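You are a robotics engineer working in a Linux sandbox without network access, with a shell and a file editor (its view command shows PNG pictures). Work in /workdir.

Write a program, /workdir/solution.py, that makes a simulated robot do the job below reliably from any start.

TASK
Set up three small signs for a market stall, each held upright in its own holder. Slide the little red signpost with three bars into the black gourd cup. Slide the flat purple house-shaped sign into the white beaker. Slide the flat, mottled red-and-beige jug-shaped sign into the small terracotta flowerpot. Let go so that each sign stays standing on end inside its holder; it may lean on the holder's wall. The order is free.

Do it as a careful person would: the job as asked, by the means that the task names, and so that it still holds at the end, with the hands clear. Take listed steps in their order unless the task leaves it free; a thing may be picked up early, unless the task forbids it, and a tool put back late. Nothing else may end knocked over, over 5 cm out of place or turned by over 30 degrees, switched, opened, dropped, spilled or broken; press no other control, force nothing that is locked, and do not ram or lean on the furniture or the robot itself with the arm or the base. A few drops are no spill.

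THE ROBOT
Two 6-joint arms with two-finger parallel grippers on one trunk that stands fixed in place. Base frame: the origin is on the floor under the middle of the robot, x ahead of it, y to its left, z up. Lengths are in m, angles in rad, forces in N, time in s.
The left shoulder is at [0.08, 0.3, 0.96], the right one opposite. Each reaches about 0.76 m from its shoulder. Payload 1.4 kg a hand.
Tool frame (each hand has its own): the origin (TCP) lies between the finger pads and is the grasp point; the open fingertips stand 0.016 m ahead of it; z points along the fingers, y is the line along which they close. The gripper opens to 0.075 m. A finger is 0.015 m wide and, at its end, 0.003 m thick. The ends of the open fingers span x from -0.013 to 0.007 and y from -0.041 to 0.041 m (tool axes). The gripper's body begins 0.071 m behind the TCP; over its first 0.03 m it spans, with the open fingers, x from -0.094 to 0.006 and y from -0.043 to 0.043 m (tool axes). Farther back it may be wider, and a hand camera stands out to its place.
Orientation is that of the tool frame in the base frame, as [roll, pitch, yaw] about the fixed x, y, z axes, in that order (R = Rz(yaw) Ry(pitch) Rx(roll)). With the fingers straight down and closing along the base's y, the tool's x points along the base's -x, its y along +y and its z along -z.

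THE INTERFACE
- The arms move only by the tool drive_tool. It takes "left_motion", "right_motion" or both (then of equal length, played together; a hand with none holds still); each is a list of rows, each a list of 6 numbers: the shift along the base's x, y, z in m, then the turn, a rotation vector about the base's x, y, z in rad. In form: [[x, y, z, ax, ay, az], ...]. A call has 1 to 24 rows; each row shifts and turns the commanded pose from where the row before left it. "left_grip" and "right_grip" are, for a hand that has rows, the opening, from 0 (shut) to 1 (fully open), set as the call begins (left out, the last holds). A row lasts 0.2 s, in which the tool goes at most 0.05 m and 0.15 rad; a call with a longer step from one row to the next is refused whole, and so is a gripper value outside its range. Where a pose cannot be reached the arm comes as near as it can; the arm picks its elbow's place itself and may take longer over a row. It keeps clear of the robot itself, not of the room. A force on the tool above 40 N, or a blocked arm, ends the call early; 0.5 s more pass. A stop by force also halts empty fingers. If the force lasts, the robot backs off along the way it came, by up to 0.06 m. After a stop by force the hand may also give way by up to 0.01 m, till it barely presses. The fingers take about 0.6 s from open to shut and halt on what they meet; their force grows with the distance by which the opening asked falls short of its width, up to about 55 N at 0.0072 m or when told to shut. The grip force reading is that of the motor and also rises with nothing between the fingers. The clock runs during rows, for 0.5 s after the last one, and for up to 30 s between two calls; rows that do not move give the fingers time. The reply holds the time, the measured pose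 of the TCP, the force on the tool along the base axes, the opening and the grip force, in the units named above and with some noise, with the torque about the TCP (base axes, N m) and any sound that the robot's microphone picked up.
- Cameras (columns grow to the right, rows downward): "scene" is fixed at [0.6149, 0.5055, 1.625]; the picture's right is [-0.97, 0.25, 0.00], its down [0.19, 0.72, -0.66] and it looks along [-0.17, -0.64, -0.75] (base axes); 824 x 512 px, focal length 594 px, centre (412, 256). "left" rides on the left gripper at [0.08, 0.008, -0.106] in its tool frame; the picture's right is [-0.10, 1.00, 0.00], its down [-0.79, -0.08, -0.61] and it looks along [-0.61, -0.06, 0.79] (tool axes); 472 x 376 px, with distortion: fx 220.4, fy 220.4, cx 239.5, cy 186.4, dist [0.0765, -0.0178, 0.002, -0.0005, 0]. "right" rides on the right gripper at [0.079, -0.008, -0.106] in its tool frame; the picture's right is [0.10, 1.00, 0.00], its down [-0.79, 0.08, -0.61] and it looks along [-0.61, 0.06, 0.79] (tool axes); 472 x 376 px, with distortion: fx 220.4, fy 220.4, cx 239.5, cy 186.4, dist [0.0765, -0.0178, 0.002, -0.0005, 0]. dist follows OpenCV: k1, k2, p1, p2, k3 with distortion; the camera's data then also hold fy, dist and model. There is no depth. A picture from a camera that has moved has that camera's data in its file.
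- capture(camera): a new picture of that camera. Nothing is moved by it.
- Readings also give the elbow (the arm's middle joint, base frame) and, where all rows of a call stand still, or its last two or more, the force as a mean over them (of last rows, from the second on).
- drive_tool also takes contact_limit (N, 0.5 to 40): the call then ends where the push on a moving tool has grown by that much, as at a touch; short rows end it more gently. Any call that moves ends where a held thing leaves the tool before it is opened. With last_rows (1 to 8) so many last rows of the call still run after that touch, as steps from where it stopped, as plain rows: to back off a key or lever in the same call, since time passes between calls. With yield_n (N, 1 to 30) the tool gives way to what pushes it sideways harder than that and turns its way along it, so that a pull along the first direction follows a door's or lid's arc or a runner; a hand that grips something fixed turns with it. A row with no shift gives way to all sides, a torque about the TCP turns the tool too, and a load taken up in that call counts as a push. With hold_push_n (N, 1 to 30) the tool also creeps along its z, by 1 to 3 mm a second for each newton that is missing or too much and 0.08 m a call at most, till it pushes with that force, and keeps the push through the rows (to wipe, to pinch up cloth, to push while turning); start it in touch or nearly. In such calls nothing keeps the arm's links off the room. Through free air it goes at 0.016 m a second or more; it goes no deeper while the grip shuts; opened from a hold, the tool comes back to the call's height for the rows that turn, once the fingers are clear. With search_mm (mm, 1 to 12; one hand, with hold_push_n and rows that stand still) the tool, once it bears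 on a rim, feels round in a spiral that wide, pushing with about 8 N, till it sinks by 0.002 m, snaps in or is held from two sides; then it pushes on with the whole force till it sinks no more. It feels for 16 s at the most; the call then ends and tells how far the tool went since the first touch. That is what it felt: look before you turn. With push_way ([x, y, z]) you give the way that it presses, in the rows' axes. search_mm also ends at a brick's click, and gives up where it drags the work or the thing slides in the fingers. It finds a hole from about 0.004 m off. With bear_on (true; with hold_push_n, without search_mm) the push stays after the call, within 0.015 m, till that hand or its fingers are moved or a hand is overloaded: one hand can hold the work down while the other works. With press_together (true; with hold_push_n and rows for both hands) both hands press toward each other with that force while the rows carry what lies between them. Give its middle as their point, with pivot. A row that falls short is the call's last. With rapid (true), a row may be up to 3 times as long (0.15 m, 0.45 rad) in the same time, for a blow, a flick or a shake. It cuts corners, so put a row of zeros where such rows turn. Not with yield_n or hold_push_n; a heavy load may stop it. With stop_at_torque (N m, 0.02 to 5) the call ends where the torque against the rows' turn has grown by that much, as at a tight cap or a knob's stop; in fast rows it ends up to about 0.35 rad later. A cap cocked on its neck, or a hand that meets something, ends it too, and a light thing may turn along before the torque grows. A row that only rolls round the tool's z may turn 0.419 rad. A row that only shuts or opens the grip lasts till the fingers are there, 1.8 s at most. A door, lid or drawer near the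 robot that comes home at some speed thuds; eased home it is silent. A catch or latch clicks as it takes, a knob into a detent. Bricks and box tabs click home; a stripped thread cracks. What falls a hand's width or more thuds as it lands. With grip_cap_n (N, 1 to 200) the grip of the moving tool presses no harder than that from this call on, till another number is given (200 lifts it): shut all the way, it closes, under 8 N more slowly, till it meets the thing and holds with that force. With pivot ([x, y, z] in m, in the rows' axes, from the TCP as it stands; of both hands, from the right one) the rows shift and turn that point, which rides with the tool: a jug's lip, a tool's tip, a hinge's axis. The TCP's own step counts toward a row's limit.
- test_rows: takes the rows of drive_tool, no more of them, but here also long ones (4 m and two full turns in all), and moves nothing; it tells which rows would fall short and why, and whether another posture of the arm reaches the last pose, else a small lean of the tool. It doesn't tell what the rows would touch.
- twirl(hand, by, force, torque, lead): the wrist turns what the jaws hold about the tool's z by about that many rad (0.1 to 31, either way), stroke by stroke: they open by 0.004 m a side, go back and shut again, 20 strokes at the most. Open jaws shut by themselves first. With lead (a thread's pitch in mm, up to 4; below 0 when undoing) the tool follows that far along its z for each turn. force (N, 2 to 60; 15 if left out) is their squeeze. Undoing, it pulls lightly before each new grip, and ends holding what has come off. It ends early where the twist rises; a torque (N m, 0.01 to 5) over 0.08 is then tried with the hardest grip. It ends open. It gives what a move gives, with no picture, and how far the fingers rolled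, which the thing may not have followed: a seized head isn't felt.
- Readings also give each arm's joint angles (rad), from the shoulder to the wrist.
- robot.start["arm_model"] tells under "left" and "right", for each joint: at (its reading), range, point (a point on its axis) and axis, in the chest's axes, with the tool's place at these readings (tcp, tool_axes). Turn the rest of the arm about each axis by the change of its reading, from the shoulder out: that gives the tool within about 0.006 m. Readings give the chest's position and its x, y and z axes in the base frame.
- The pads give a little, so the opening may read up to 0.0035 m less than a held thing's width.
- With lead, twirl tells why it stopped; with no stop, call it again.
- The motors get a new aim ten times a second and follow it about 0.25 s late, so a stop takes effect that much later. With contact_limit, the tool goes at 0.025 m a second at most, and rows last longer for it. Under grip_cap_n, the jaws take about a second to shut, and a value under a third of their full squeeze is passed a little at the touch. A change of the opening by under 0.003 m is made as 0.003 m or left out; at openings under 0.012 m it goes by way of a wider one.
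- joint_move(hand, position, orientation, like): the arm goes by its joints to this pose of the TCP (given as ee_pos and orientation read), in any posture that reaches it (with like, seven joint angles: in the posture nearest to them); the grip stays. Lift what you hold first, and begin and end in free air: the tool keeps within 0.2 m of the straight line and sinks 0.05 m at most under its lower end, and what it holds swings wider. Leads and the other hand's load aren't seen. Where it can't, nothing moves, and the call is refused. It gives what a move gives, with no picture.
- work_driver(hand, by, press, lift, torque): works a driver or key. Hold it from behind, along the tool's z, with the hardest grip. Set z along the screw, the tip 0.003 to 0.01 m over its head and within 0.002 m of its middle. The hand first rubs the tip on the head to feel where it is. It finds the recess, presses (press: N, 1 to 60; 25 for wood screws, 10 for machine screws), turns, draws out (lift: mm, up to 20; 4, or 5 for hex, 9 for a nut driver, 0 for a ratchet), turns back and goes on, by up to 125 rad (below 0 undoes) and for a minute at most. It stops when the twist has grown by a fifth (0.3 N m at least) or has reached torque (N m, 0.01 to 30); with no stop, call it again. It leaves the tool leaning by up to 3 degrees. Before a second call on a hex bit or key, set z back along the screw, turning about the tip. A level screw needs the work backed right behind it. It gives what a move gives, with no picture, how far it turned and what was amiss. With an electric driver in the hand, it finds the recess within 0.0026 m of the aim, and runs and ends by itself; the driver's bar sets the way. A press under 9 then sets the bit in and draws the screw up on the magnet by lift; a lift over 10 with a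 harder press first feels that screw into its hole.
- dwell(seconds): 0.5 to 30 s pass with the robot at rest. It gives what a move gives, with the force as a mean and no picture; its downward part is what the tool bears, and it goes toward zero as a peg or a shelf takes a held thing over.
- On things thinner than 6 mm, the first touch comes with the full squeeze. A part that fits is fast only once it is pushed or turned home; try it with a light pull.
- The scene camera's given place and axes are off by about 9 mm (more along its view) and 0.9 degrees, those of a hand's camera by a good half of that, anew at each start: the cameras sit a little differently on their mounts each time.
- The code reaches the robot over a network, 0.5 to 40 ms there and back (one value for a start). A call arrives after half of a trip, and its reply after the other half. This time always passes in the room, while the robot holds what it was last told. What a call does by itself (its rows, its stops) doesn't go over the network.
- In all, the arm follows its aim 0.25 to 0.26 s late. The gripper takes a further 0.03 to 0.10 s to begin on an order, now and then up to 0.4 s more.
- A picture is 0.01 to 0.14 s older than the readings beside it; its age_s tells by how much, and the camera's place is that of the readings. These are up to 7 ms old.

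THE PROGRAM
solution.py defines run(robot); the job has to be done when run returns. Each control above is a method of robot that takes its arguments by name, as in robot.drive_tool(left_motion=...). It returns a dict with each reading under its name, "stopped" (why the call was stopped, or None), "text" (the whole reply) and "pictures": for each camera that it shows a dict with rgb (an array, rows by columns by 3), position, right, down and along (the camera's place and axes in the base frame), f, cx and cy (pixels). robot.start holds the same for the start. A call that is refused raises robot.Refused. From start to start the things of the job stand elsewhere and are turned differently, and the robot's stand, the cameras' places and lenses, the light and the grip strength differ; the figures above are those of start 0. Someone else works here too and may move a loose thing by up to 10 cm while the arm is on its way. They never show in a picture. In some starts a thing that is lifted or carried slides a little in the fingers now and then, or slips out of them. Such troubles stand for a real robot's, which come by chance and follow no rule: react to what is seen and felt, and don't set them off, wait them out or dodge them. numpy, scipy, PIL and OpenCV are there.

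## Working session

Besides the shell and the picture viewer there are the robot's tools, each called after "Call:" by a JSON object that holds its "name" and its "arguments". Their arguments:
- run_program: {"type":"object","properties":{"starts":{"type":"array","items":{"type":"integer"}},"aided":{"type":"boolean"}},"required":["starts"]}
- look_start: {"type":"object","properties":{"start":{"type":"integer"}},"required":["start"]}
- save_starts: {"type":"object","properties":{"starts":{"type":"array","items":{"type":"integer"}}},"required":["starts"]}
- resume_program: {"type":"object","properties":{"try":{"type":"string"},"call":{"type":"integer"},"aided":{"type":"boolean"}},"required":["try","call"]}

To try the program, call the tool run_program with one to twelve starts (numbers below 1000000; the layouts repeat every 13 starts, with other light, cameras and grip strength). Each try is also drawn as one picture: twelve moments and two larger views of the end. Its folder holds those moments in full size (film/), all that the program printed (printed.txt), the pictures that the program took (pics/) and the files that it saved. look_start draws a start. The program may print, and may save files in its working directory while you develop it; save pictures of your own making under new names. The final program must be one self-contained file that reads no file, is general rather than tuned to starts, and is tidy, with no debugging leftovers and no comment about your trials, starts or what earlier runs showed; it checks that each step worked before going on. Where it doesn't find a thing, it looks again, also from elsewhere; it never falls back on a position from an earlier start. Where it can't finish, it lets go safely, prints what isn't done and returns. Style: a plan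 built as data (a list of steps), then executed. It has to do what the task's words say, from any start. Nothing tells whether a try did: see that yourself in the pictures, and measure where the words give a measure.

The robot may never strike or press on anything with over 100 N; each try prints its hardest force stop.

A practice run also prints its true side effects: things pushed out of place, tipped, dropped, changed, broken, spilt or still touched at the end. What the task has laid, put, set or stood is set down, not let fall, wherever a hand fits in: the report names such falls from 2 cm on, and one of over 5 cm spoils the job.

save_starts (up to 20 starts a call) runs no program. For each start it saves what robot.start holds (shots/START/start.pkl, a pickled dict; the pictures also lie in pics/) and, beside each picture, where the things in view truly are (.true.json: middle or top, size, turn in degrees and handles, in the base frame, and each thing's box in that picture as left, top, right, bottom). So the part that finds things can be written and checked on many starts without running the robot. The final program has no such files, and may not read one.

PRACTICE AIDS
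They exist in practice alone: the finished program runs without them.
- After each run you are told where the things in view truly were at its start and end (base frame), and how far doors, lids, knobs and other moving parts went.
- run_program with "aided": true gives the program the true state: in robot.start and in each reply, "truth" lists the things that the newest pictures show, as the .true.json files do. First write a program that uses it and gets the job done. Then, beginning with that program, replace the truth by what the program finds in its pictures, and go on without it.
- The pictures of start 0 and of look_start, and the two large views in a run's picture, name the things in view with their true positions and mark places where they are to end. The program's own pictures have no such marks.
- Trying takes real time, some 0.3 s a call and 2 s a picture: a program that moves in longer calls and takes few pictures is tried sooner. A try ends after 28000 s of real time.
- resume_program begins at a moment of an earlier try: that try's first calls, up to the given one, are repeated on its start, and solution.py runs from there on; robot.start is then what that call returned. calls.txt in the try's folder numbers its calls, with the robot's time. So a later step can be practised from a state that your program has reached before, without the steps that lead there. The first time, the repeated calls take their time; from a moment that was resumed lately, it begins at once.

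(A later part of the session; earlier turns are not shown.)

```bash
cd /workdir; python3 -c "
import json,pickle
for i in range(20):
    s=pickle.load(open(f'shots/{i}/start.pkl','rb')); p=s['pictures']
    print(i,s['left_ee_pos'],s['right_ee_pos'],s['chest position'],p['scene']['position'],p['scene']['along'],p['scene']['f'],p['left']['f'])
    t=json.load(open(f'shots/{i}/pics/000_scene.true.json'))['things']
    for o in sorted(t,key=lambda o:o['name']):
        if 'centre' in o and any(k in o['name'] for k in ['magnet','gourd','pot','beaker']): print('   ',o['name'][:8],o['centre'],o['size'] if i<2 else '',o['yaw'],o['foot_top_z'])
"
```

```text
0 [0.398, 0.3006, 0.886] [0.3975, -0.2992, 0.8848] [0.0001, -0.0002, 0.9599] [0.6149 0.5055 1.625 ] [-0.1689 -0.6431 -0.7469] 593.5 220.4
    house ma [0.54, -0.177, 0.863] [0.06, 0.085, 0.007] 0.0 [0.86, 0.867]
    jug magn [0.54, 0.082, 0.863] [0.06, 0.075, 0.007] 0.0 [0.86, 0.867]
    mate gou [0.635, -0.032, 0.904] [0.086, 0.081, 0.089] 12.0 [0.86, 0.949]
    seedling [0.643, 0.146, 0.9] [0.09, 0.09, 0.081] -99.0 [0.86, 0.941]
    signpost [0.54, -0.05, 0.863] [0.052, 0.09, 0.007] 0.0 [0.86, 0.867]
    wine-sta [0.592, -0.29, 0.9] [0.082, 0.078, 0.08] -12.0 [0.86, 0.94]
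1 [0.3075, 0.3028, 0.8848] [0.3068, -0.3, 0.8843] [0.0001, -0.0001, 0.9601] [0.3368 0.4722 1.6852] [ 0.0871 -0.5892 -0.8033] 539.7 220.4
    house ma [0.44, -0.177, 0.863] [0.06, 0.085, 0.007] 0.0 [0.86, 0.867]
    jug magn [0.44, 0.082, 0.863] [0.06, 0.075, 0.007] 0.0 [0.86, 0.867]
    mate gou [0.533, -0.087, 0.904] [0.086, 0.081, 0.089] -173.0 [0.86, 0.949]
    seedling [0.532, 0.247, 0.9] [0.09, 0.09, 0.081] -136.0 [0.86, 0.941]
    signpost [0.44, -0.05, 0.863] [0.052, 0.09, 0.007] 0.0 [0.86, 0.867]
    wine-sta [0.466, -0.29, 0.9] [0.082, 0.078, 0.08] -81.0 [0.86, 0.94]
2 [0.3968, 0.2985, 0.8866] [0.3982, -0.2987, 0.8856] [-0.0001, -0.0, 0.9599] [0.4831 0.4609 1.6372] [-0.1124 -0.6243 -0.7731] 680.9 220.4
    house ma [0.44, -0.227, 0.863]  0.0 [0.86, 0.867]
    jug magn [0.44, 0.032, 0.863]  0.0 [0.86, 0.867]
    mate gou [0.562, -0.062, 0.904]  85.0 [0.86, 0.949]
    seedling [0.559, 0.097, 0.9]  83.0 [0.86, 0.941]
    signpost [0.44, -0.1, 0.863]  0.0 [0.86, 0.867]
    wine-sta [0.546, -0.226, 0.9]  -114.0 [0.86, 0.94]
3 [0.3068, 0.2995, 0.8851] [0.3976, -0.3033, 0.8847] [0.0, 0.0002, 0.9599] [ 0.8532 -0.8909  1.6246] [-0.3433  0.7798 -0.5234] 703.4 220.4
    house ma [0.49, -0.127, 0.863]  0.0 [0.86, 0.867]
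    jug magn [0.49, 0.132, 0.863]  0.0 [0.86, 0.867]
    mate gou [0.615, 0.135, 0.904]  83.0 [0.86, 0.949]
    seedling [0.516, 0.255, 0.9]  162.0 [0.86, 0.941]
    signpost [0.49, 0.0, 0.863]  0.0 [0.86, 0.867]
    wine-sta [0.59, -0.105, 0.9]  -22.0 [0.86, 0.94]
4 [0.3987, 0.2972, 0.8854] [0.3073, -0.2999, 0.8844] [0.0001, -0.0002, 0.9601] [ 0.8133 -0.5502  1.4755] [-0.4972  0.6397 -0.5862] 668.1 220.4
    house ma [0.44, -0.077, 0.863]  0.0 [0.86, 0.867]
    jug magn [0.44, 0.182, 0.863]  0.0 [0.86, 0.867]
    seedling [0.547, 0.294, 0.9]  70.0 [0.86, 0.941]
    signpost [0.44, 0.05, 0.863]  0.0 [0.86, 0.867]
    wine-sta [0.498, -0.208, 0.9]  46.0 [0.86, 0.94]
5 [0.3063, 0.2978, 0.8857] [0.3942, -0.2995, 0.8855] [0.0, 0.0001, 0.9601] [0.7938 0.647  1.8579] [-0.3451 -0.5456 -0.7637] 703.4 220.4
    house ma [0.44, -0.177, 0.863]  0.0 [0.86, 0.867]
    jug magn [0.44, 0.082, 0.863]  0.0 [0.86, 0.867]
    mate gou [0.558, -0.006, 0.904]  98.0 [0.86, 0.949]
    seedling [0.508, 0.2, 0.9]  59.0 [0.86, 0.941]
    signpost [0.44, -0.05, 0.863]  0.0 [0.86, 0.867]
    wine-sta [0.539, -0.21, 0.9]  0.0 [0.86, 0.94]
6 [0.3971, 0.2994, 0.8861] [0.3979, -0.2997, 0.8854] [0.0, -0.0, 0.9601] [0.8061 0.5319 1.5517] [-0.3576 -0.5831 -0.7295] 560.7 220.4
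    house ma [0.49, -0.127, 0.863]  0.0 [0.86, 0.867]
    jug magn [0.49, 0.132, 0.863]  0.0 [0.86, 0.867]
    mate gou [0.589, 0.056, 0.904]  22.0 [0.86, 0.949]
    seedling [0.605, 0.274, 0.9]  116.0 [0.86, 0.941]
    signpost [0.49, 0.0, 0.863]  0.0 [0.86, 0.867]
    wine-sta [0.605, -0.119, 0.9]  126.0 [0.86, 0.94]
7 [0.3964, 0.3002, 0.8867] [0.3976, -0.2988, 0.8855] [0.0, -0.0, 0.96] [0.6218 0.5838 1.5368] [-0.2618 -0.746  -0.6124] 691.6 220.4
    house ma [0.44, -0.177, 0.863]  0.0 [0.86, 0.867]
    jug magn [0.44, 0.082, 0.863]  0.0 [0.86, 0.867]
    mate gou [0.543, -0.128, 0.904]  86.0 [0.86, 0.949]
    seedling [0.55, 0.065, 0.9]  -66.0 [0.86, 0.941]
    signpost [0.44, -0.05, 0.863]  0.0 [0.86, 0.867]
    wine-sta [0.555, -0.334, 0.9]  153.0 [0.86, 0.94]
8 [0.393, 0.2976, 0.8922] [0.3981, -0.2997, 0.8841] [-0.0, -0.0, 0.9601] [0.9723 0.3114 1.6066] [-0.5586 -0.3144 -0.7675] 602.0 220.4
    house ma [0.54, -0.127, 0.863]  0.0 [0.86, 0.867]
    jug magn [0.54, 0.132, 0.863]  0.0 [0.86, 0.867]
    mate gou [0.646, 0.022, 0.904]  13.0 [0.86, 0.949]
    seedling [0.63, 0.271, 0.9]  -20.0 [0.86, 0.941]
    signpost [0.54, 0.0, 0.863]  0.0 [0.86, 0.867]
    wine-sta [0.639, -0.138, 0.9]  -106.0 [0.86, 0.94]
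9 [0.3966, 0.3004, 0.885] [0.3064, -0.2989, 0.8843] [0.0001, -0.0002, 0.9599] [ 0.9466 -0.2961  1.4315] [-0.747   0.3205 -0.5825] 703.4 220.4
    house ma [0.39, -0.127, 0.863]  0.0 [0.86, 0.867]
    jug magn [0.39, 0.132, 0.863]  0.0 [0.86, 0.867]
    seedling [0.5, 0.121, 0.9]  152.0 [0.86, 0.941]
    signpost [0.39, 0.0, 0.863]  0.0 [0.86, 0.867]
    wine-sta [0.455, -0.264, 0.9]  143.0 [0.86, 0.94]
10 [0.3968, 0.2993, 0.8853] [0.3986, -0.3028, 0.8844] [-0.0, 0.0001, 0.9601] [0.5134 0.5362 1.6333] [-0.0488 -0.7205 -0.6918] 680.1 220.4
    house ma [0.54, -0.277, 0.863]  0.0 [0.86, 0.867]
    jug magn [0.54, -0.018, 0.863]  0.0 [0.86, 0.867]
    mate gou [0.637, -0.149, 0.904]  -66.0 [0.86, 0.949]
    seedling [0.595, 0.078, 0.9]  179.0 [0.86, 0.941]
    signpost [0.54, -0.15, 0.863]  0.0 [0.86, 0.867]
    wine-sta [0.648, -0.342, 0.9]  -110.0 [0.86, 0.94]
11 [0.3981, 0.3002, 0.8864] [0.3978, -0.2995, 0.8854] [-0.0001, 0.0, 0.9601] [0.7774 0.1602 1.6467] [-0.5186 -0.2661 -0.8125] 659.4 220.4
    house ma [0.39, -0.177, 0.863]  0.0 [0.86, 0.867]
    jug magn [0.39, 0.082, 0.863]  0.0 [0.86, 0.867]
    mate gou [0.503, -0.068, 0.904]  -78.0 [0.86, 0.949]
    seedling [0.493, 0.092, 0.9]  -88.0 [0.86, 0.941]
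    signpost [0.39, -0.05, 0.863]  0.0 [0.86, 0.867]
    wine-sta [0.499, -0.184, 0.9]  94.0 [0.86, 0.94]
12 [0.3989, 0.3, 0.885] [0.306, -0.299, 0.884] [-0.0001, 0.0001, 0.96] [0.3556 0.5257 1.6489] [-0.023  -0.6274 -0.7784] 501.6 220.4
    house ma [0.39, -0.227, 0.863]  0.0 [0.86, 0.867]
    jug magn [0.39, 0.032, 0.863]  0.0 [0.86, 0.867]
    mate gou [0.509, -0.134, 0.904]  -93.0 [0.86, 0.949]
    seedling [0.499, 0.033, 0.9]  152.0 [0.86, 0.941]
    signpost [0.39, -0.1, 0.863]  0.0 [0.86, 0.867]
    wine-sta [0.515, -0.313, 0.9]  87.0 [0.86, 0.94]
13 [0.398, 0.3032, 0.8854] [0.3978, -0.2991, 0.8846] [-0.0, 0.0, 0.9601] [0.7236 0.5207 1.5778] [-0.2874 -0.6467 -0.7065] 596.4 220.4
    house ma [0.54, -0.177, 0.863]  0.0 [0.86, 0.867]
    jug magn [0.54, 0.082, 0.863]  0.0 [0.86, 0.867]
    mate gou [0.635, -0.032, 0.904]  12.0 [0.86, 0.949]
    seedling [0.643, 0.146, 0.9]  -99.0 [0.86, 0.941]
    signpost [0.54, -0.05, 0.863]  0.0 [0.86, 0.867]
    wine-sta [0.592, -0.29, 0.9]  -12.0 [0.86, 0.94]
14 [0.3079, 0.3, 0.8843] [0.3068, -0.3, 0.8843] [0.0001, -0.0001, 0.9598] [0.5526 0.5932 1.5485] [-0.1955 -0.692  -0.695 ] 514.5 220.4
    house ma [0.44, -0.177, 0.863]  0.0 [0.86, 0.867]
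    jug magn [0.44, 0.082, 0.863]  0.0 [0.86, 0.867]
    mate gou [0.533, -0.087, 0.904]  -173.0 [0.86, 0.949]
    seedling [0.532, 0.247, 0.9]  -136.0 [0.86, 0.941]
    signpost [0.44, -0.05, 0.863]  0.0 [0.86, 0.867]
    wine-sta [0.466, -0.29, 0.9]  -81.0 [0.86, 0.94]
15 [0.3966, 0.3033, 0.8866] [0.3982, -0.3029, 0.8854] [0.0, -0.0001, 0.96] [0.7496 0.4479 1.5466] [-0.4009 -0.5905 -0.7004] 668.5 220.4
    house ma [0.44, -0.227, 0.863]  0.0 [0.86, 0.867]
    jug magn [0.44, 0.032, 0.863]  0.0 [0.86, 0.867]
    mate gou [0.562, -0.062, 0.904]  85.0 [0.86, 0.949]
    seedling [0.559, 0.097, 0.9]  83.0 [0.86, 0.941]
    signpost [0.44, -0.1, 0.863]  0.0 [0.86, 0.867]
    wine-sta [0.546, -0.226, 0.9]  -114.0 [0.86, 0.94]
16 [0.3071, 0.3005, 0.8858] [0.3978, -0.3031, 0.8853] [0.0, 0.0, 0.96] [0.6238 0.5901 1.5295] [-0.265  -0.65   -0.7123] 605.2 220.4
    house ma [0.49, -0.127, 0.863]  0.0 [0.86, 0.867]
    jug magn [0.49, 0.132, 0.863]  0.0 [0.86, 0.867]
    mate gou [0.615, 0.135, 0.904]  83.0 [0.86, 0.949]
    seedling [0.516, 0.255, 0.9]  162.0 [0.86, 0.941]
    signpost [0.49, 0.0, 0.863]  0.0 [0.86, 0.867]
    wine-sta [0.59, -0.105, 0.9]  -22.0 [0.86, 0.94]
17 [0.3997, 0.3013, 0.8872] [0.3071, -0.2996, 0.8842] [-0.0, 0.0, 0.9601] [ 0.4944 -0.6219  1.5649] [-0.1525  0.7257 -0.6709] 584.6 220.4
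    house ma [0.44, -0.077, 0.863]  0.0 [0.86, 0.867]
    jug magn [0.44, 0.182, 0.863]  0.0 [0.86, 0.867]
    seedling [0.547, 0.294, 0.9]  69.0 [0.86, 0.941]
    signpost [0.44, 0.05, 0.863]  0.0 [0.86, 0.867]
    wine-sta [0.498, -0.208, 0.9]  46.0 [0.86, 0.94]
18 [0.306, 0.3017, 0.8853] [0.3939, -0.3026, 0.885] [0.0, 0.0001, 0.9601] [0.6908 0.4414 1.598 ] [-0.3657 -0.5188 -0.7727] 585.5 220.4
    house ma [0.44, -0.177, 0.863]  0.0 [0.86, 0.867]
    jug magn [0.44, 0.082, 0.863]  0.0 [0.86, 0.867]
    mate gou [0.558, -0.006, 0.904]  98.0 [0.86, 0.949]
    seedling [0.508, 0.2, 0.9]  59.0 [0.86, 0.941]
    signpost [0.44, -0.05, 0.863]  0.0 [0.86, 0.867]
    wine-sta [0.539, -0.21, 0.9]  0.0 [0.86, 0.94]
19 [0.3976, 0.3017, 0.8861] [0.3978, -0.2995, 0.8853] [-0.0002, -0.0001, 0.9599] [ 0.8345 -0.3978  1.6398] [-0.4413  0.4974 -0.7469] 683.8 220.4
    house ma [0.49, -0.127, 0.863]  0.0 [0.86, 0.867]
    jug magn [0.49, 0.132, 0.863]  0.0 [0.86, 0.867]
    mate gou [0.589, 0.056, 0.904]  22.0 [0.86, 0.949]
    seedling [0.605, 0.274, 0.9]  116.0 [0.86, 0.941]
    signpost [0.49, 0.0, 0.863]  0.0 [0.86, 0.867]
    wine-sta [0.605, -0.119, 0.9]  126.0 [0.86, 0.94]
```

```bash
cd /workdir; python3 -c "
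import json,cv2,numpy as np
rows=[]
for i in [0,2,4,7,9,11]:
    im=cv2.imread(f'shots/{i}/pics/000_scene.png')
    t=json.load(open(f'shots/{i}/pics/000_scene.true.json'))['things']
    row=[]
    for n in ['signpost','house','jug','mate','wine-sta','seedling']:
        o=[o for o in t if o['name'].startswith(n) and 'box' in o]
        if not o: row.append(np.zeros((270,270,3),np.uint8)); continue
        b=o[0]['box']; c=((b[0]+b[2])/2,(b[1]+b[3])/2); r=max(b[2]-b[0],b[3]-b[1])*0.6
        row.append(cv2.resize(cv2.getRectSubPix(im,(int(2*r),int(2*r)),c),(270,270),interpolation=cv2.INTER_CUBIC))
    rows.append(np.hstack(row))
cv2.imwrite('v/crops.png',np.vstack(rows))
"
```

```text
(no output)
```

View /workdir/v/crops.png

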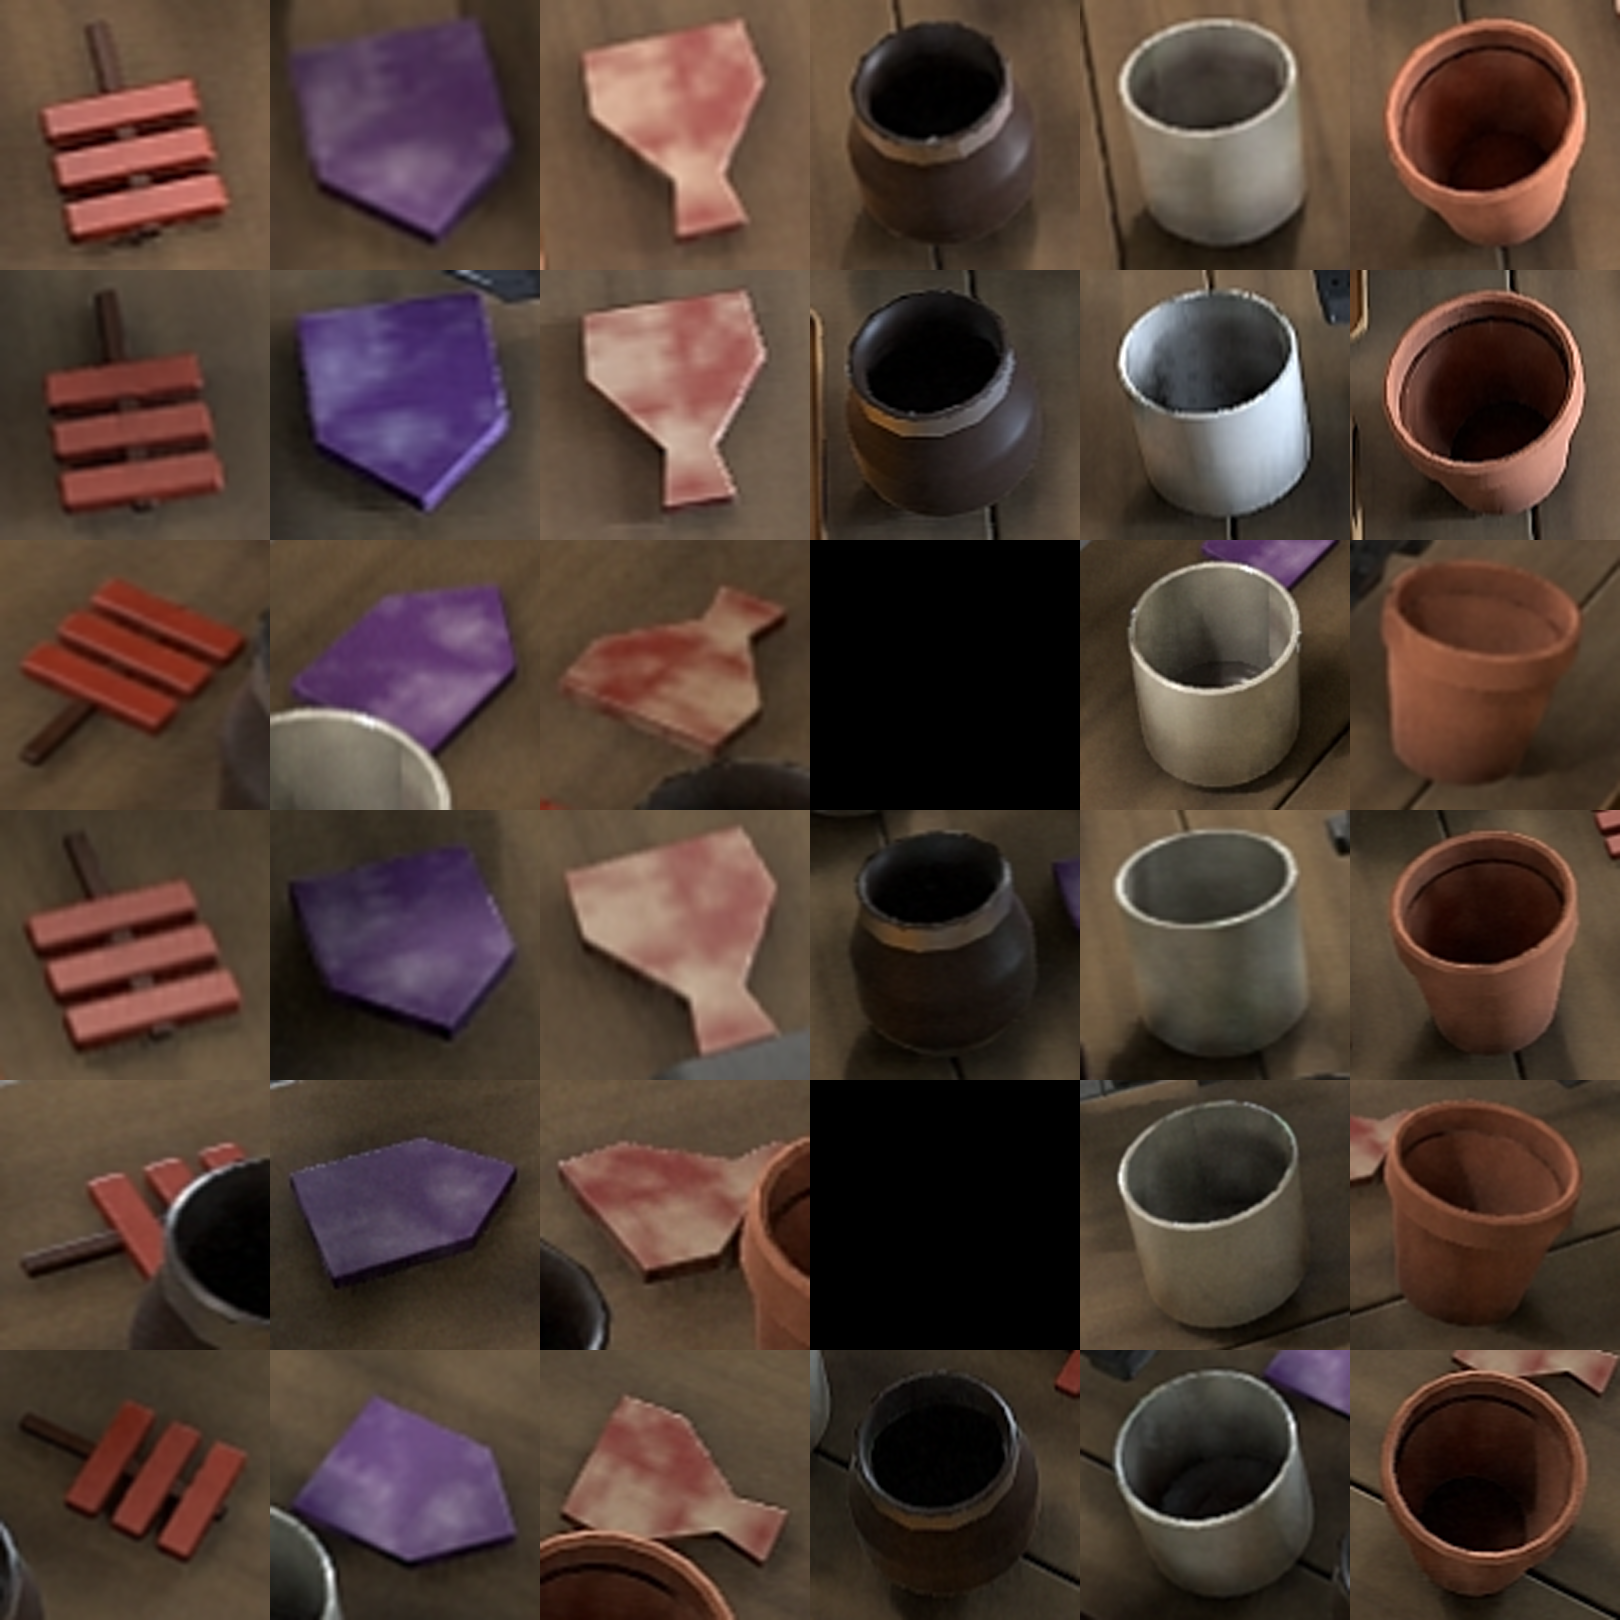

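```bash
mkdir -p /workdir/dev && cd /workdir/dev && cat > kin0.py <<'EOF'
import numpy as np, pickle
from scipy.spatial.transform import Rotation as Rot
def rot(a,t):
    a=np.asarray(a,float); K=np.array([[0,-a[2],a[1]],[a[2],0,-a[0]],[-a[1],a[0],0]])
    return np.eye(3)+np.sin(t)*K+(1-np.cos(t))*K@K
IDX=[0,1,3,4,5,6]
class Arm:
    def __init__(s,start,hand):
        m=start['arm_model'][hand]; c=np.array(start['chest position'])
        s.at=np.array(m['at'])[IDX]; s.rng=np.array(m['range'])[IDX]
        s.pt=np.array(m['point'])[IDX]+c; s.ax=np.array(m['axis'])[IDX]; s.ax/=np.linalg.norm(s.ax,axis=1)[:,None]
        s.tcp=np.array(m['tcp'])+c; s.R=Rot.from_matrix(np.array(m['tool_axes']).T).as_matrix()
    def fk(s,q,full=False):
        R=np.eye(3);t=np.zeros(3);P=[];A=[]
        for p,a,d in zip(s.pt,s.ax,q-s.at):
            P.append(R@p+t);A.append(R@a)
            r=rot(a,d); t=t+R@(p-r@p); R=R@r
        if full: return R@s.tcp+t,R@s.R,np.array(P),np.array(A)
        return R@s.tcp+t,R@s.R
    def ik(s,p,R,q0=None,margin=0.05,it=60):
        q=(s.at if q0 is None else q0).copy(); lo=s.rng[:,0]+margin; hi=s.rng[:,1]-margin; hi[2]=2.75
        for i in range(it):
            pp,RR,P,A=s.fk(q,True)
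            e=np.r_[p-pp,0.2*Rot.from_matrix(R@RR.T).as_rotvec()]
            if np.linalg.norm(e)<2e-4: return q,0
            J=np.vstack([np.cross(A,pp-P).T,0.2*A.T])
            dq=J.T@np.linalg.solve(J@J.T+2e-4*np.eye(6),e)
            q=np.clip(q+dq*min(1,0.5/np.abs(dq).max()),lo,hi)
        return q,np.linalg.norm(e)
EOF
cat > a1.py <<'EOF'
from kin0 import *
import json
s=pickle.load(open('../shots/0/start.pkl','rb'))
arms={h:Arm(s,h) for h in ['left','right']}
a=arms['left']
for q3 in np.arange(2.4,3.06,0.1):
    q=a.at.copy(); q[2]=q3; _,_,P,_=a.fk(q,True); print(round(q3,2),np.linalg.norm(P[3]-P[1]).round(4),end='; ')
print()
L={}
for i in range(13):
    d={}
    for cam in ['left','right','scene']:
        for o in json.load(open(f'../shots/{i}/pics/000_{cam}.true.json'))['things']:
            d[o['name']]=o.get('centre',o.get('top'))
    L[i]={k:d.get(n) for k,n in dict(post='signpost magnet',house='house magnet',jug='jug magnet',gourd='mate gourd',beaker='wine-stained beaker',pot='seedling pot').items()}
print(L[4],L[9])
json.dump(L,open('layouts.json','w'))
def frame(z,x): z=np.array(z,float);x=np.array(x,float); return np.c_[x,np.cross(z,x),z]
for i in range(13):
  for sg,ho,du in [('post','gourd',0.034),('house','beaker',0.0),('jug','pot',0.03)]:
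    out=f'{i:2d} {sg:5s} '
    for h in arms:
        p=np.array(L[i][sg])+[0,du,0.008]
        for opt in [1,-1]:
            ok=[]
            for th in range(-40,50,10):
                t=np.radians(th); R=frame([0,-np.sin(t),-np.cos(t)],opt*np.array([0,np.cos(t),-np.sin(t)]))
                ok.append('#' if arms[h].ik(p-R[:,2]*0.005,R)[1]<1e-3 else '.')
            out+=f" {h[0]}{'cam+y' if opt>0 else 'cam-y'} {''.join(ok[:4])}|{ok[4]}|{''.join(ok[5:])}"
        if L[i][ho]:
            p=np.array(L[i][ho]); p[2]=1.04; b=arms[h].pt[0]; az=np.arctan2(p[1]-b[1],p[0]-b[0]); best=-1
            for ph in range(10,95,5):
                t=np.radians(ph); R=rot([0,0,1],az)@frame([np.cos(t),0,-np.sin(t)],[-np.sin(t),0,-np.cos(t)])
                if arms[h].ik(p,R)[1]<1e-3: best=ph
            out+=f' place<={best:2d}  '
    print(out)
EOF
python3 a1.py
```

```text
2.4 0.2436; 2.5 0.2206; 2.6 0.197; 2.7 0.173; 2.8 0.1485; 2.9 0.1237; 3.0 0.0987; 
{'post': [0.44, 0.05, 0.863], 'house': [0.44, -0.077, 0.863], 'jug': [0.44, 0.182, 0.863], 'gourd': [0.546, 0.022, 0.864], 'beaker': [0.498, -0.208, 0.9], 'pot': [0.547, 0.294, 0.9]} {'post': [0.39, 0.0, 0.863], 'house': [0.39, -0.127, 0.863], 'jug': [0.39, 0.132, 0.863], 'gourd': [0.492, -0.011, 0.864], 'beaker': [0.455, -0.264, 0.9], 'pot': [0.5, 0.121, 0.9]}
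 0 post   lcam+y ....|.|...# lcam-y ....|.|..## place<=30   rcam+y ###.|.|.... rcam-y #...|.|.... place<=35  
 0 house  lcam+y ....|.|.... lcam-y ....|.|.... place<=-1   rcam+y ####|#|#... rcam-y ####|.|.... place<=55  
 0 jug    lcam+y ....|.|.### lcam-y ....|#|#### place<=40   rcam+y ....|.|.... rcam-y ....|.|.... place<=10  
 1 post   lcam+y ....|.|#### lcam-y ....|.|.... place<=40   rcam+y ....|.|.... rcam-y ####|#|.... place<=55  
 1 house  lcam+y ....|.|...# lcam-y ....|.|.... place<=15   rcam+y ####|#|##.. rcam-y ####|#|###. place<=75  
 1 jug    lcam+y ..##|#|#### lcam-y ...#|#|#### place<=65   rcam+y ....|.|.... rcam-y ##..|.|.... place<=15  
 2 post   lcam+y ....|.|.### lcam-y ....|.|.... place<=35   rcam+y ####|.|.... rcam-y ####|#|#... place<=50  
 2 house  lcam+y ....|.|.... lcam-y ....|.|.... place<=15   rcam+y ####|#|###. rcam-y ####|#|#### place<=60  
 2 jug    lcam+y ...#|#|#### lcam-y ....|.|#### place<=55   rcam+y ....|.|.... rcam-y ###.|.|.... place<=35  
 3 post   lcam+y ....|.|#### lcam-y ....|.|#### place<=45   rcam+y ....|.|.... rcam-y ##..|.|.... place<=20  
 3 house  lcam+y ....|.|.... lcam-y ....|.|.... place<=25   rcam+y ####|#|##.. rcam-y ####|#|#... place<=50  
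 3 jug    lcam+y ...#|#|#### lcam-y ..##|#|#### place<=65   rcam+y ....|.|.... rcam-y ....|.|.... place<=15  
 4 post   lcam+y ...#|#|#### lcam-y ....|#|#### place<=50   rcam+y ....|.|.... rcam-y ###.|.|.... place<=45  
 4 house  lcam+y ....|.|.### lcam-y ....|.|.... place<=25   rcam+y ####|#|.... rcam-y ####|#|#... place<=70  
 4 jug    lcam+y ####|#|#### lcam-y .###|#|#### place<=65   rcam+y ....|.|.... rcam-y ....|.|.... place<=-1  
 5 post   lcam+y ....|.|#### lcam-y ....|.|.... place<=45   rcam+y ....|.|.... rcam-y ####|#|.... place<=45  
 5 house  lcam+y ....|.|...# lcam-y ....|.|.... place<=20   rcam+y ####|#|##.. rcam-y ####|#|###. place<=65  
 5 jug    lcam+y ..##|#|#### lcam-y ...#|#|#### place<=65   rcam+y ....|.|.... rcam-y ##..|.|.... place<=25  
 6 post   lcam+y ....|.|#### lcam-y ....|.|#### place<=45   rcam+y ....|.|.... rcam-y ##..|.|.... place<=35  
 6 house  lcam+y ....|.|.... lcam-y ....|.|.... place<=20   rcam+y ####|#|##.. rcam-y ####|#|#... place<=45  
 6 jug    lcam+y ...#|#|#### lcam-y ..##|#|#### place<=50   rcam+y ....|.|.... rcam-y ....|.|.... place<=-1  
 7 post   lcam+y ....|.|#### lcam-y ....|.|.... place<=30   rcam+y ....|.|.... rcam-y ####|#|.... place<=60  
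 7 house  lcam+y ....|.|...# lcam-y ....|.|.... place<=-1   rcam+y ####|#|##.. rcam-y ####|#|###. place<=60  
 7 jug    lcam+y ..##|#|#### lcam-y ...#|#|#### place<=50   rcam+y ....|.|.... rcam-y ##..|.|.... place<=40  
 8 post   lcam+y ....|.|..## lcam-y ....|.|#### place<=30   rcam+y ....|.|.... rcam-y #...|.|.... place<=25  
 8 house  lcam+y ....|.|.... lcam-y ....|.|.... place<=10   rcam+y ####|#|.... rcam-y ###.|.|.... place<=40  
 8 jug    lcam+y ....|.|#### lcam-y ....|#|#### place<=45   rcam+y ....|.|.... rcam-y ....|.|.... place<=-1  
 9 post   lcam+y ...#|#|#### lcam-y ....|.|.... place<=55   rcam+y ....|.|.... rcam-y ####|#|.... place<=55  
 9 house  lcam+y ....|.|.### lcam-y ....|.|.... place<=20   rcam+y ####|#|.... rcam-y ####|#|###. place<=75  
 9 jug    lcam+y .###|#|#### lcam-y ...#|#|#### place<=65   rcam+y ....|.|.... rcam-y ##..|.|.... place<=40  
10 post   lcam+y ....|.|.... lcam-y ....|.|.... place<=10   rcam+y ####|#|.... rcam-y ###.|.|.... place<=40  
10 house  lcam+y ....|.|.... lcam-y ....|.|.... place<=-1   rcam+y ####|#|###. rcam-y ####|#|##.. place<=45  
10 jug    lcam+y ....|.|...# lcam-y ....|.|.### place<=45   rcam+y ###.|.|.... rcam-y #...|.|.... place<=30  
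11 post   lcam+y ....|#|#### lcam-y ....|.|.... place<=45   rcam+y ....|.|.... rcam-y ####|#|#... place<=60  
11 house  lcam+y ....|.|..## lcam-y ....|.|.... place<=30   rcam+y ####|#|##.. rcam-y ####|#|#### place<=70  
11 jug    lcam+y ..##|#|#### lcam-y ....|#|#### place<=65   rcam+y ....|.|.... rcam-y ###.|.|.... place<=45  
12 post   lcam+y ....|.|#### lcam-y ....|.|.... place<=35   rcam+y ###.|.|.... rcam-y ####|#|#... place<=65  
12 house  lcam+y ....|.|...# lcam-y ....|.|.... place<=-1   rcam+y ####|#|###. rcam-y ####|#|#### place<=70  
12 jug    lcam+y ...#|#|#### lcam-y ....|.|.### place<=60   rcam+y ....|.|.... rcam-y ####|.|.... place<=50  
```

```bash
cd /workdir/dev && cat > explib.py <<'EOF'
import pickle as _pk
LOG=[]
def frame(z,x):
    z=np.array(z,float);z/=np.linalg.norm(z);x=np.array(x,float);x-=z*(x@z);x/=np.linalg.norm(x); return np.c_[x,np.cross(z,x),z]
def radial(az,ph):
    az,t=np.radians(az),np.radians(ph)
    return rot([0,0,1],az)@frame([np.cos(t),0,-np.sin(t)],[-np.sin(t),0,-np.cos(t)])
class X:
    def __init__(s,robot):
        s.r=robot; s.last=robot.start; s.arms={h:Arm(robot.start,h) for h in ['left','right']}
        s.cmd={h:s.pose(h) for h in s.arms}; LOG.append(('start',robot.start))
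    def pose(s,h): return np.array(s.last[h+'_ee_pos']),Rot.from_euler('xyz',s.last[h+'_orientation']).as_matrix()
    def q(s,h): return np.array(s.last[h+'_joint angles'])[IDX]
    def move(s,h,p,R,grip=None,tag='',**kw):
        p0,R0=s.cmd[h]; p=np.array(p,float); rv=Rot.from_matrix(R@R0.T).as_rotvec()
        n=int(max(1,np.ceil(np.linalg.norm(p-p0)/0.03),np.ceil(np.linalg.norm(rv)/0.12)))
        rows=[list(np.r_[(p-p0)/n,rv/n])]*n+[[0]*6]*2
        while rows:
            a={h+'_motion':rows[:24]}; rows=rows[24:]
            if grip is not None: a[h+'_grip']=grip
            s.last=s.r.drive_tool(**a,**kw)
        s.cmd[h]=(p,R); pm,Rm=s.pose(h)
        print(tag,h,'t',s.last['clock'],'err mm',((pm-p)*1e3).round(1),'deg',np.degrees(Rot.from_matrix(Rm@R.T).as_rotvec()).round(1),'F',s.last[h+'_wrist_force'],s.last['stopped'],list(s.last.get('pictures',{})),'w',s.last[h+'_gripper_width'])
        LOG.append((tag,s.last))
    def cap(s,c,tag=''):
        r=s.r.capture(camera=c); LOG.append((tag,r)); return r
    def save(s): _pk.dump(LOG,open('log.pkl','wb'))
EOF
cat > e1.py <<'EOF'
def run(robot):
    x=X(robot)
    for h,sg in (('left',1),('right',-1)):
        x.move(h,[0.36,0.3*sg,1.02],radial(0,90),tag='up')
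    print(x.last['text'])
    r=x.cap('left','up'); print(r.keys(), r['text'])
    x.cap('right','up')
    for g in (0.6,0.3,0.0,1.0):
        x.move('left',*x.cmd['left'],grip=g,tag=f'grip{g}'); x.cap('left',f'grip{g}')
    # look at each other
    x.move('left',[0.40,0.08,1.08],radial(-70,20),tag='face')
    x.move('right',[0.40,-0.10,1.08],radial(70,20),tag='face')
    for c in ('left','right','scene'): x.cap(c,'face')
    x.move('left',[0.45,0.10,1.08],radial(0,90),tag='side')
    x.move('right',[0.40,-0.10,1.08],radial(70,30),tag='side')
    for c in ('left','right','scene'): x.cap(c,'side')
    x.move('left',[0.36,0.3,1.05],radial(0,80),tag='back')
    # holders
    x.move('right',[0.57,-0.29,1.0],radial(0,55),tag='beaker'); x.cap('right','beaker')
    x.move('right',[0.54,-0.177,0.97],frame([0.05,0,-1],[0,-1,0]),tag='house'); x.cap('right','house')
    x.move('right',[0.60,-0.05,1.02],radial(25,35),tag='gourd'); x.cap('right','gourd')
    x.move('right',[0.40,-0.25,1.05],radial(0,70),tag='back')
    x.move('left',[0.61,0.15,1.02],radial(-15,40),tag='pot'); x.cap('left','pot')
    x.move('left',[0.54,0.10,0.95],frame([0.1,-0.5,-0.85],[0,1,0]),tag='jug'); x.cap('left','jug')
    x.move('left',[0.52,0.0,0.95],frame([0.2,-0.6,-0.75],[0,1,0]),tag='post'); x.cap('left','post');x.cap('scene','post')
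    x.save()
EOF
cat kin0.py explib.py e1.py > ../solution.py
```

```text
(no output)
```

Call:
{"name": "run_program", "arguments": {"starts": [0], "aided": true}}

```text
start 0: the program ran to its end; ended at 44 s after 37 calls; force stops 0; side effects: none; picture: runs/002_start0/film.png
truly, at the start (base frame, m): signpost magnet middle [0.54, -0.05, 0.863], turned 0.0 degrees; mate gourd top [0.635, -0.032, 0.864], turned 12.0 degrees; house magnet middle [0.54, -0.177, 0.863], turned 0.0 degrees; jug magnet middle [0.54, 0.082, 0.863], turned 0.0 degrees; small pot top [0.643, 0.146, 0.865], turned -99.0 degrees; wine-stained beaker middle [0.592, -0.29, 0.9], turned -12.0 degrees; seedling pot middle [0.643, 0.146, 0.9], turned -99.0 degrees; walnut middle [0.753, -0.29, 0.879], turned 174.0 degrees; mate gourd middle [0.635, -0.032, 0.904], turned 12.0 degrees; walnut middle [0.751, -0.24, 0.879], turned -65.0 degrees; walnut middle [0.752, -0.19, 0.879], turned 122.0 degrees; wine cork middle [0.754, 0.189, 0.885], turned 68.0 degrees; walnut dish middle [0.778, -0.24, 0.869], turned -90.0 degrees; wine cork middle [0.754, 0.14, 0.885], turned -10.0 degrees; cork tray middle [0.778, 0.19, 0.87], turned -90.0 degrees; walnut middle [0.803, -0.291, 0.879], turned -47.0 degrees
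truly, at the end (base frame, m): signpost magnet middle [0.54, -0.05, 0.863], turned 0.0 degrees; house magnet middle [0.54, -0.177, 0.863], turned 0.0 degrees; stained cup top [0.592, -0.29, 0.864], turned -12.0 degrees; jug magnet middle [0.54, 0.082, 0.863], turned 0.0 degrees; small pot top [0.643, 0.146, 0.865], turned -99.0 degrees; mate gourd middle [0.635, -0.032, 0.904], turned 12.0 degrees; seedling pot middle [0.643, 0.146, 0.9], turned -99.0 degrees; wine-stained beaker middle [0.592, -0.29, 0.9], turned -12.0 degrees; orange half middle [0.774, 0.025, 0.88], turned 101.0 degrees; orange tray middle [0.773, -0.02, 0.864], turned -90.0 degrees; orange half middle [0.774, -0.067, 0.88], turned -10.0 degrees; wine cork middle [0.754, 0.14, 0.885], turned -10.0 degrees; wine cork middle [0.754, 0.189, 0.885], turned 68.0 degrees; walnut middle [0.752, -0.19, 0.879], turned 122.0 degrees; wine cork middle [0.803, 0.14, 0.885], turned 47.0 degrees; cork tray middle [0.778, 0.19, 0.87], turned -90.0 degrees
t_orientation: [-3.135, -0.012, 3.14]
left_wrist_force: [0.3, 1.1, -1.8]
left_mean force: [-0.89, 0.59, -1.91]
left_torque: [-0.06, -0.01, -0.04]
left_gripper_width: 0.075
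left_finger_force: 0.0
left_joint angles: [-0.002, 0.297, 0.0, 1.349, 1.51, 1.564, -0.003]
left_elbow: [0.157, 0.3001, 1.213]
right_ee_pos: [0.359, -0.298, 1.0176]
right_orientation: [3.136, -0.01, -3.138]
right_wrist_force: [0.4, -0.6, -0.4]
right_mean force: [-0.8, -0.56, -1.96]
right_torque: [0.01, -0.03, 0.05]
right_gripper_width: 0.075
right_finger_force: 0.1
right_joint angles: [0.003, 0.298, 0.0, 1.333, 1.522, 1.566, 0.0]
right_elbow: [0.1581, -0.3, 1.2121]
right joints allow a turn about the tool's z of: [2.094, -2.094]
chest position: [0.0001, -0.0002, 0.9599]
chest axes: [[1.0, 0.0, 0.0], [0.0, 1.0, 0.0], [0.0, 0.0, 1.0]]
dict_keys(['stopped', 'text', 'taken', 'truth', 'pictures']) taken
grip0.6 left t 5.3 err mm [-1.3 -0.4 -5.4] deg [-0.4  0.7 -0.1] F [-0.4, 1.0, -2.0] None [] w 0.045
grip0.3 left t 6.7 err mm [-1.2 -0.4 -5.3] deg [-0.4  0.7 -0.1] F [0.8, 1.2, -1.5] None [] w 0.023
grip0.0 left t 8.0 err mm [-1.2 -0.4 -5.2] deg [-0.4  0.7 -0.2] F [0.2, 0.6, -1.8] None [] w 0.0
grip1.0 left t 9.6 err mm [-1.2 -0.5 -5.1] deg [-0.4  0.6 -0.2] F [-0.5, 0.2, -0.6] None [] w 0.0747
face left t 13.4 err mm [1.7 2.4 2.5] deg [ 0.1 -0.2  0.7] F [1.0, 0.4, 1.0] None [] w 0.0747
face right t 17.1 err mm [ 0.6 -1.8  2.3] deg [-0.3  0.  -0.6] F [0.8, -0.1, 1.6] None [] w 0.075
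side left t 19.9 err mm [-14.4  -4.9   2.1] deg [-13.7 -19.4 -18.7] F [-2.6, 1.9, -0.9] None [] w 0.0747
side right t 21.3 err mm [-1.1 -1.1  0.5] deg [ 0.2  0.1 -0.1] F [-3.1, -0.3, -3.3] None [] w 0.075
back left t 23.9 err mm [-17.9  -6.8  -1.3] deg [ -9.2 -18.1 -20. ] F [1.9, -0.3, 1.5] None [] w 0.0747
beaker right t 27.1 err mm [3.1 2.5 0.3] deg [-0.1 -0.7  0.6] F [-6.1, 0.3, -2.3] None [] w 0.075
house right t 29.6 err mm [ 12.1 -42.6  14.3] deg [ 11.1  -9.8 -31.2] F [-0.4, -0.5, -1.4] None [] w 0.075
gourd right t 33.0 err mm [ 12.2 -42.    2.2] deg [ 21.5   1.1 -25.7] F [5.6, 1.6, 1.1] None [] w 0.075
back right t 36.0 err mm [ 11.8 -36.2   4.6] deg [  1.8  -8.3 -32.4] F [-0.5, 0.5, -1.9] None [] w 0.075
pot left t 38.9 err mm [-20.1  -4.4  -2.1] deg [  0.6 -19.2 -21. ] F [-4.2, 1.8, 0.1] None [] w 0.0747
jug left t 41.9 err mm [-6.8 -5.6  3.4] deg [-17.3  -1.4 -21.1] F [-14.1, 2.4, -4.3] None [] w 0.0747
post left t 43.6 err mm [-13.5  -2.2  -8.5] deg [-12.8  -0.7 -23.2] F [7.2, -1.6, 0.6] None [] w 0.0747
```

```bash
cd /workdir; ls runs/002_start0 runs/002_start0/pics | tr '\n' ' '; head -c 900 runs/002_start0/calls.txt; cat > dev/mont.py <<'EOF'
import cv2,numpy as np
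def mont(ims,cols,path,scale=1,labels=None,size=None):
    ims=[cv2.imread(i) if isinstance(i,str) else i for i in ims]
    h,w=size or ims[0].shape[:2]; h=int(h*scale); w=int(w*scale)
    ims=[cv2.resize(i,(w,h),interpolation=cv2.INTER_CUBIC if w>i.shape[1] else cv2.INTER_AREA) for i in ims]
    if labels:
        for i,l in zip(ims,labels): cv2.putText(i,str(l),(4,16),0,0.5,(0,255,255),1,cv2.LINE_AA)
    while len(ims)%cols: ims.append(np.zeros_like(ims[0]))
    cv2.imwrite(path,np.vstack([np.hstack(ims[i:i+cols]) for i in range(0,len(ims),cols)]))
EOF
cd dev; python3 -c "
from mont import *
import pickle
L=pickle.load(open('../runs/002_start0/log.pkl','rb'))
P=[(t+' '+c,p['rgb'][...,::-1].copy()) for t,r in L[1:] for c,p in r.get('pictures',{}).items() if c!='scene']
P=[P[i] for i in [0,4,6,7,9,10,11,12,13,14,15]]
mont([p for _,p in P],3,'../v/m.png',1,[t for t,_ in P])
"
```

```text
runs/002_start0: calls.txt film film.png log.pkl pics printed.txt solution.py  runs/002_start0/pics: 000_left.json 000_left.png 000_right.json 000_right.png 000_scene.json 000_scene.png 003_left.json 003_left.png 004_right.json 004_right.png 007_left.json 007_left.png 009_left.json 009_left.png 011_left.json 011_left.png 013_left.json 013_left.png 017_left.json 017_left.png 018_right.json 018_right.png 019_scene.json 019_scene.png 022_left.json 022_left.png 023_right.json 023_right.png 024_scene.json 024_scene.png 028_right.json 028_right.png 030_right.json 030_right.png 033_right.json 033_right.png 037_left.json 037_left.png 039_left.json 039_left.png 041_left.json 041_left.png 042_scene.json 042_scene.png 1 1.9 s drive_tool
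2 3.9 s drive_tool
3 3.9 s capture
4 3.9 s capture
5 5.3 s drive_tool
6 5.3 s capture
7 6.7 s drive_tool
8 6.7 s capture
9 8.0 s drive_tool
10 8.0 s capture
11 9.6 s drive_tool
12 9.6 s capture
13 13.4 s drive_tool
14 17.1 s drive_tool
15 17.1 s capture
16 17.1 s capture
17 17.2 s capture
18 19.9 s drive_tool
19 21.3 s drive_tool
20 21.3 s capture
21 21.3 s capture
22 21.4 s capture
23 23.9 s drive_tool
24 27.1 s drive_tool
25 27.1 s capture
26 29.6 s drive_tool
27 29.6 s capture
28 33.0 s drive_tool
29 33.0 s capture
30 36.0 s drive_tool
31 38.9 s drive_tool
32 38.9 s capture
33 41.9 s drive_tool
34 41.9 s capture
35 43.6 s drive_tool
36 43.6 s capture
37 43.7 s capture
```

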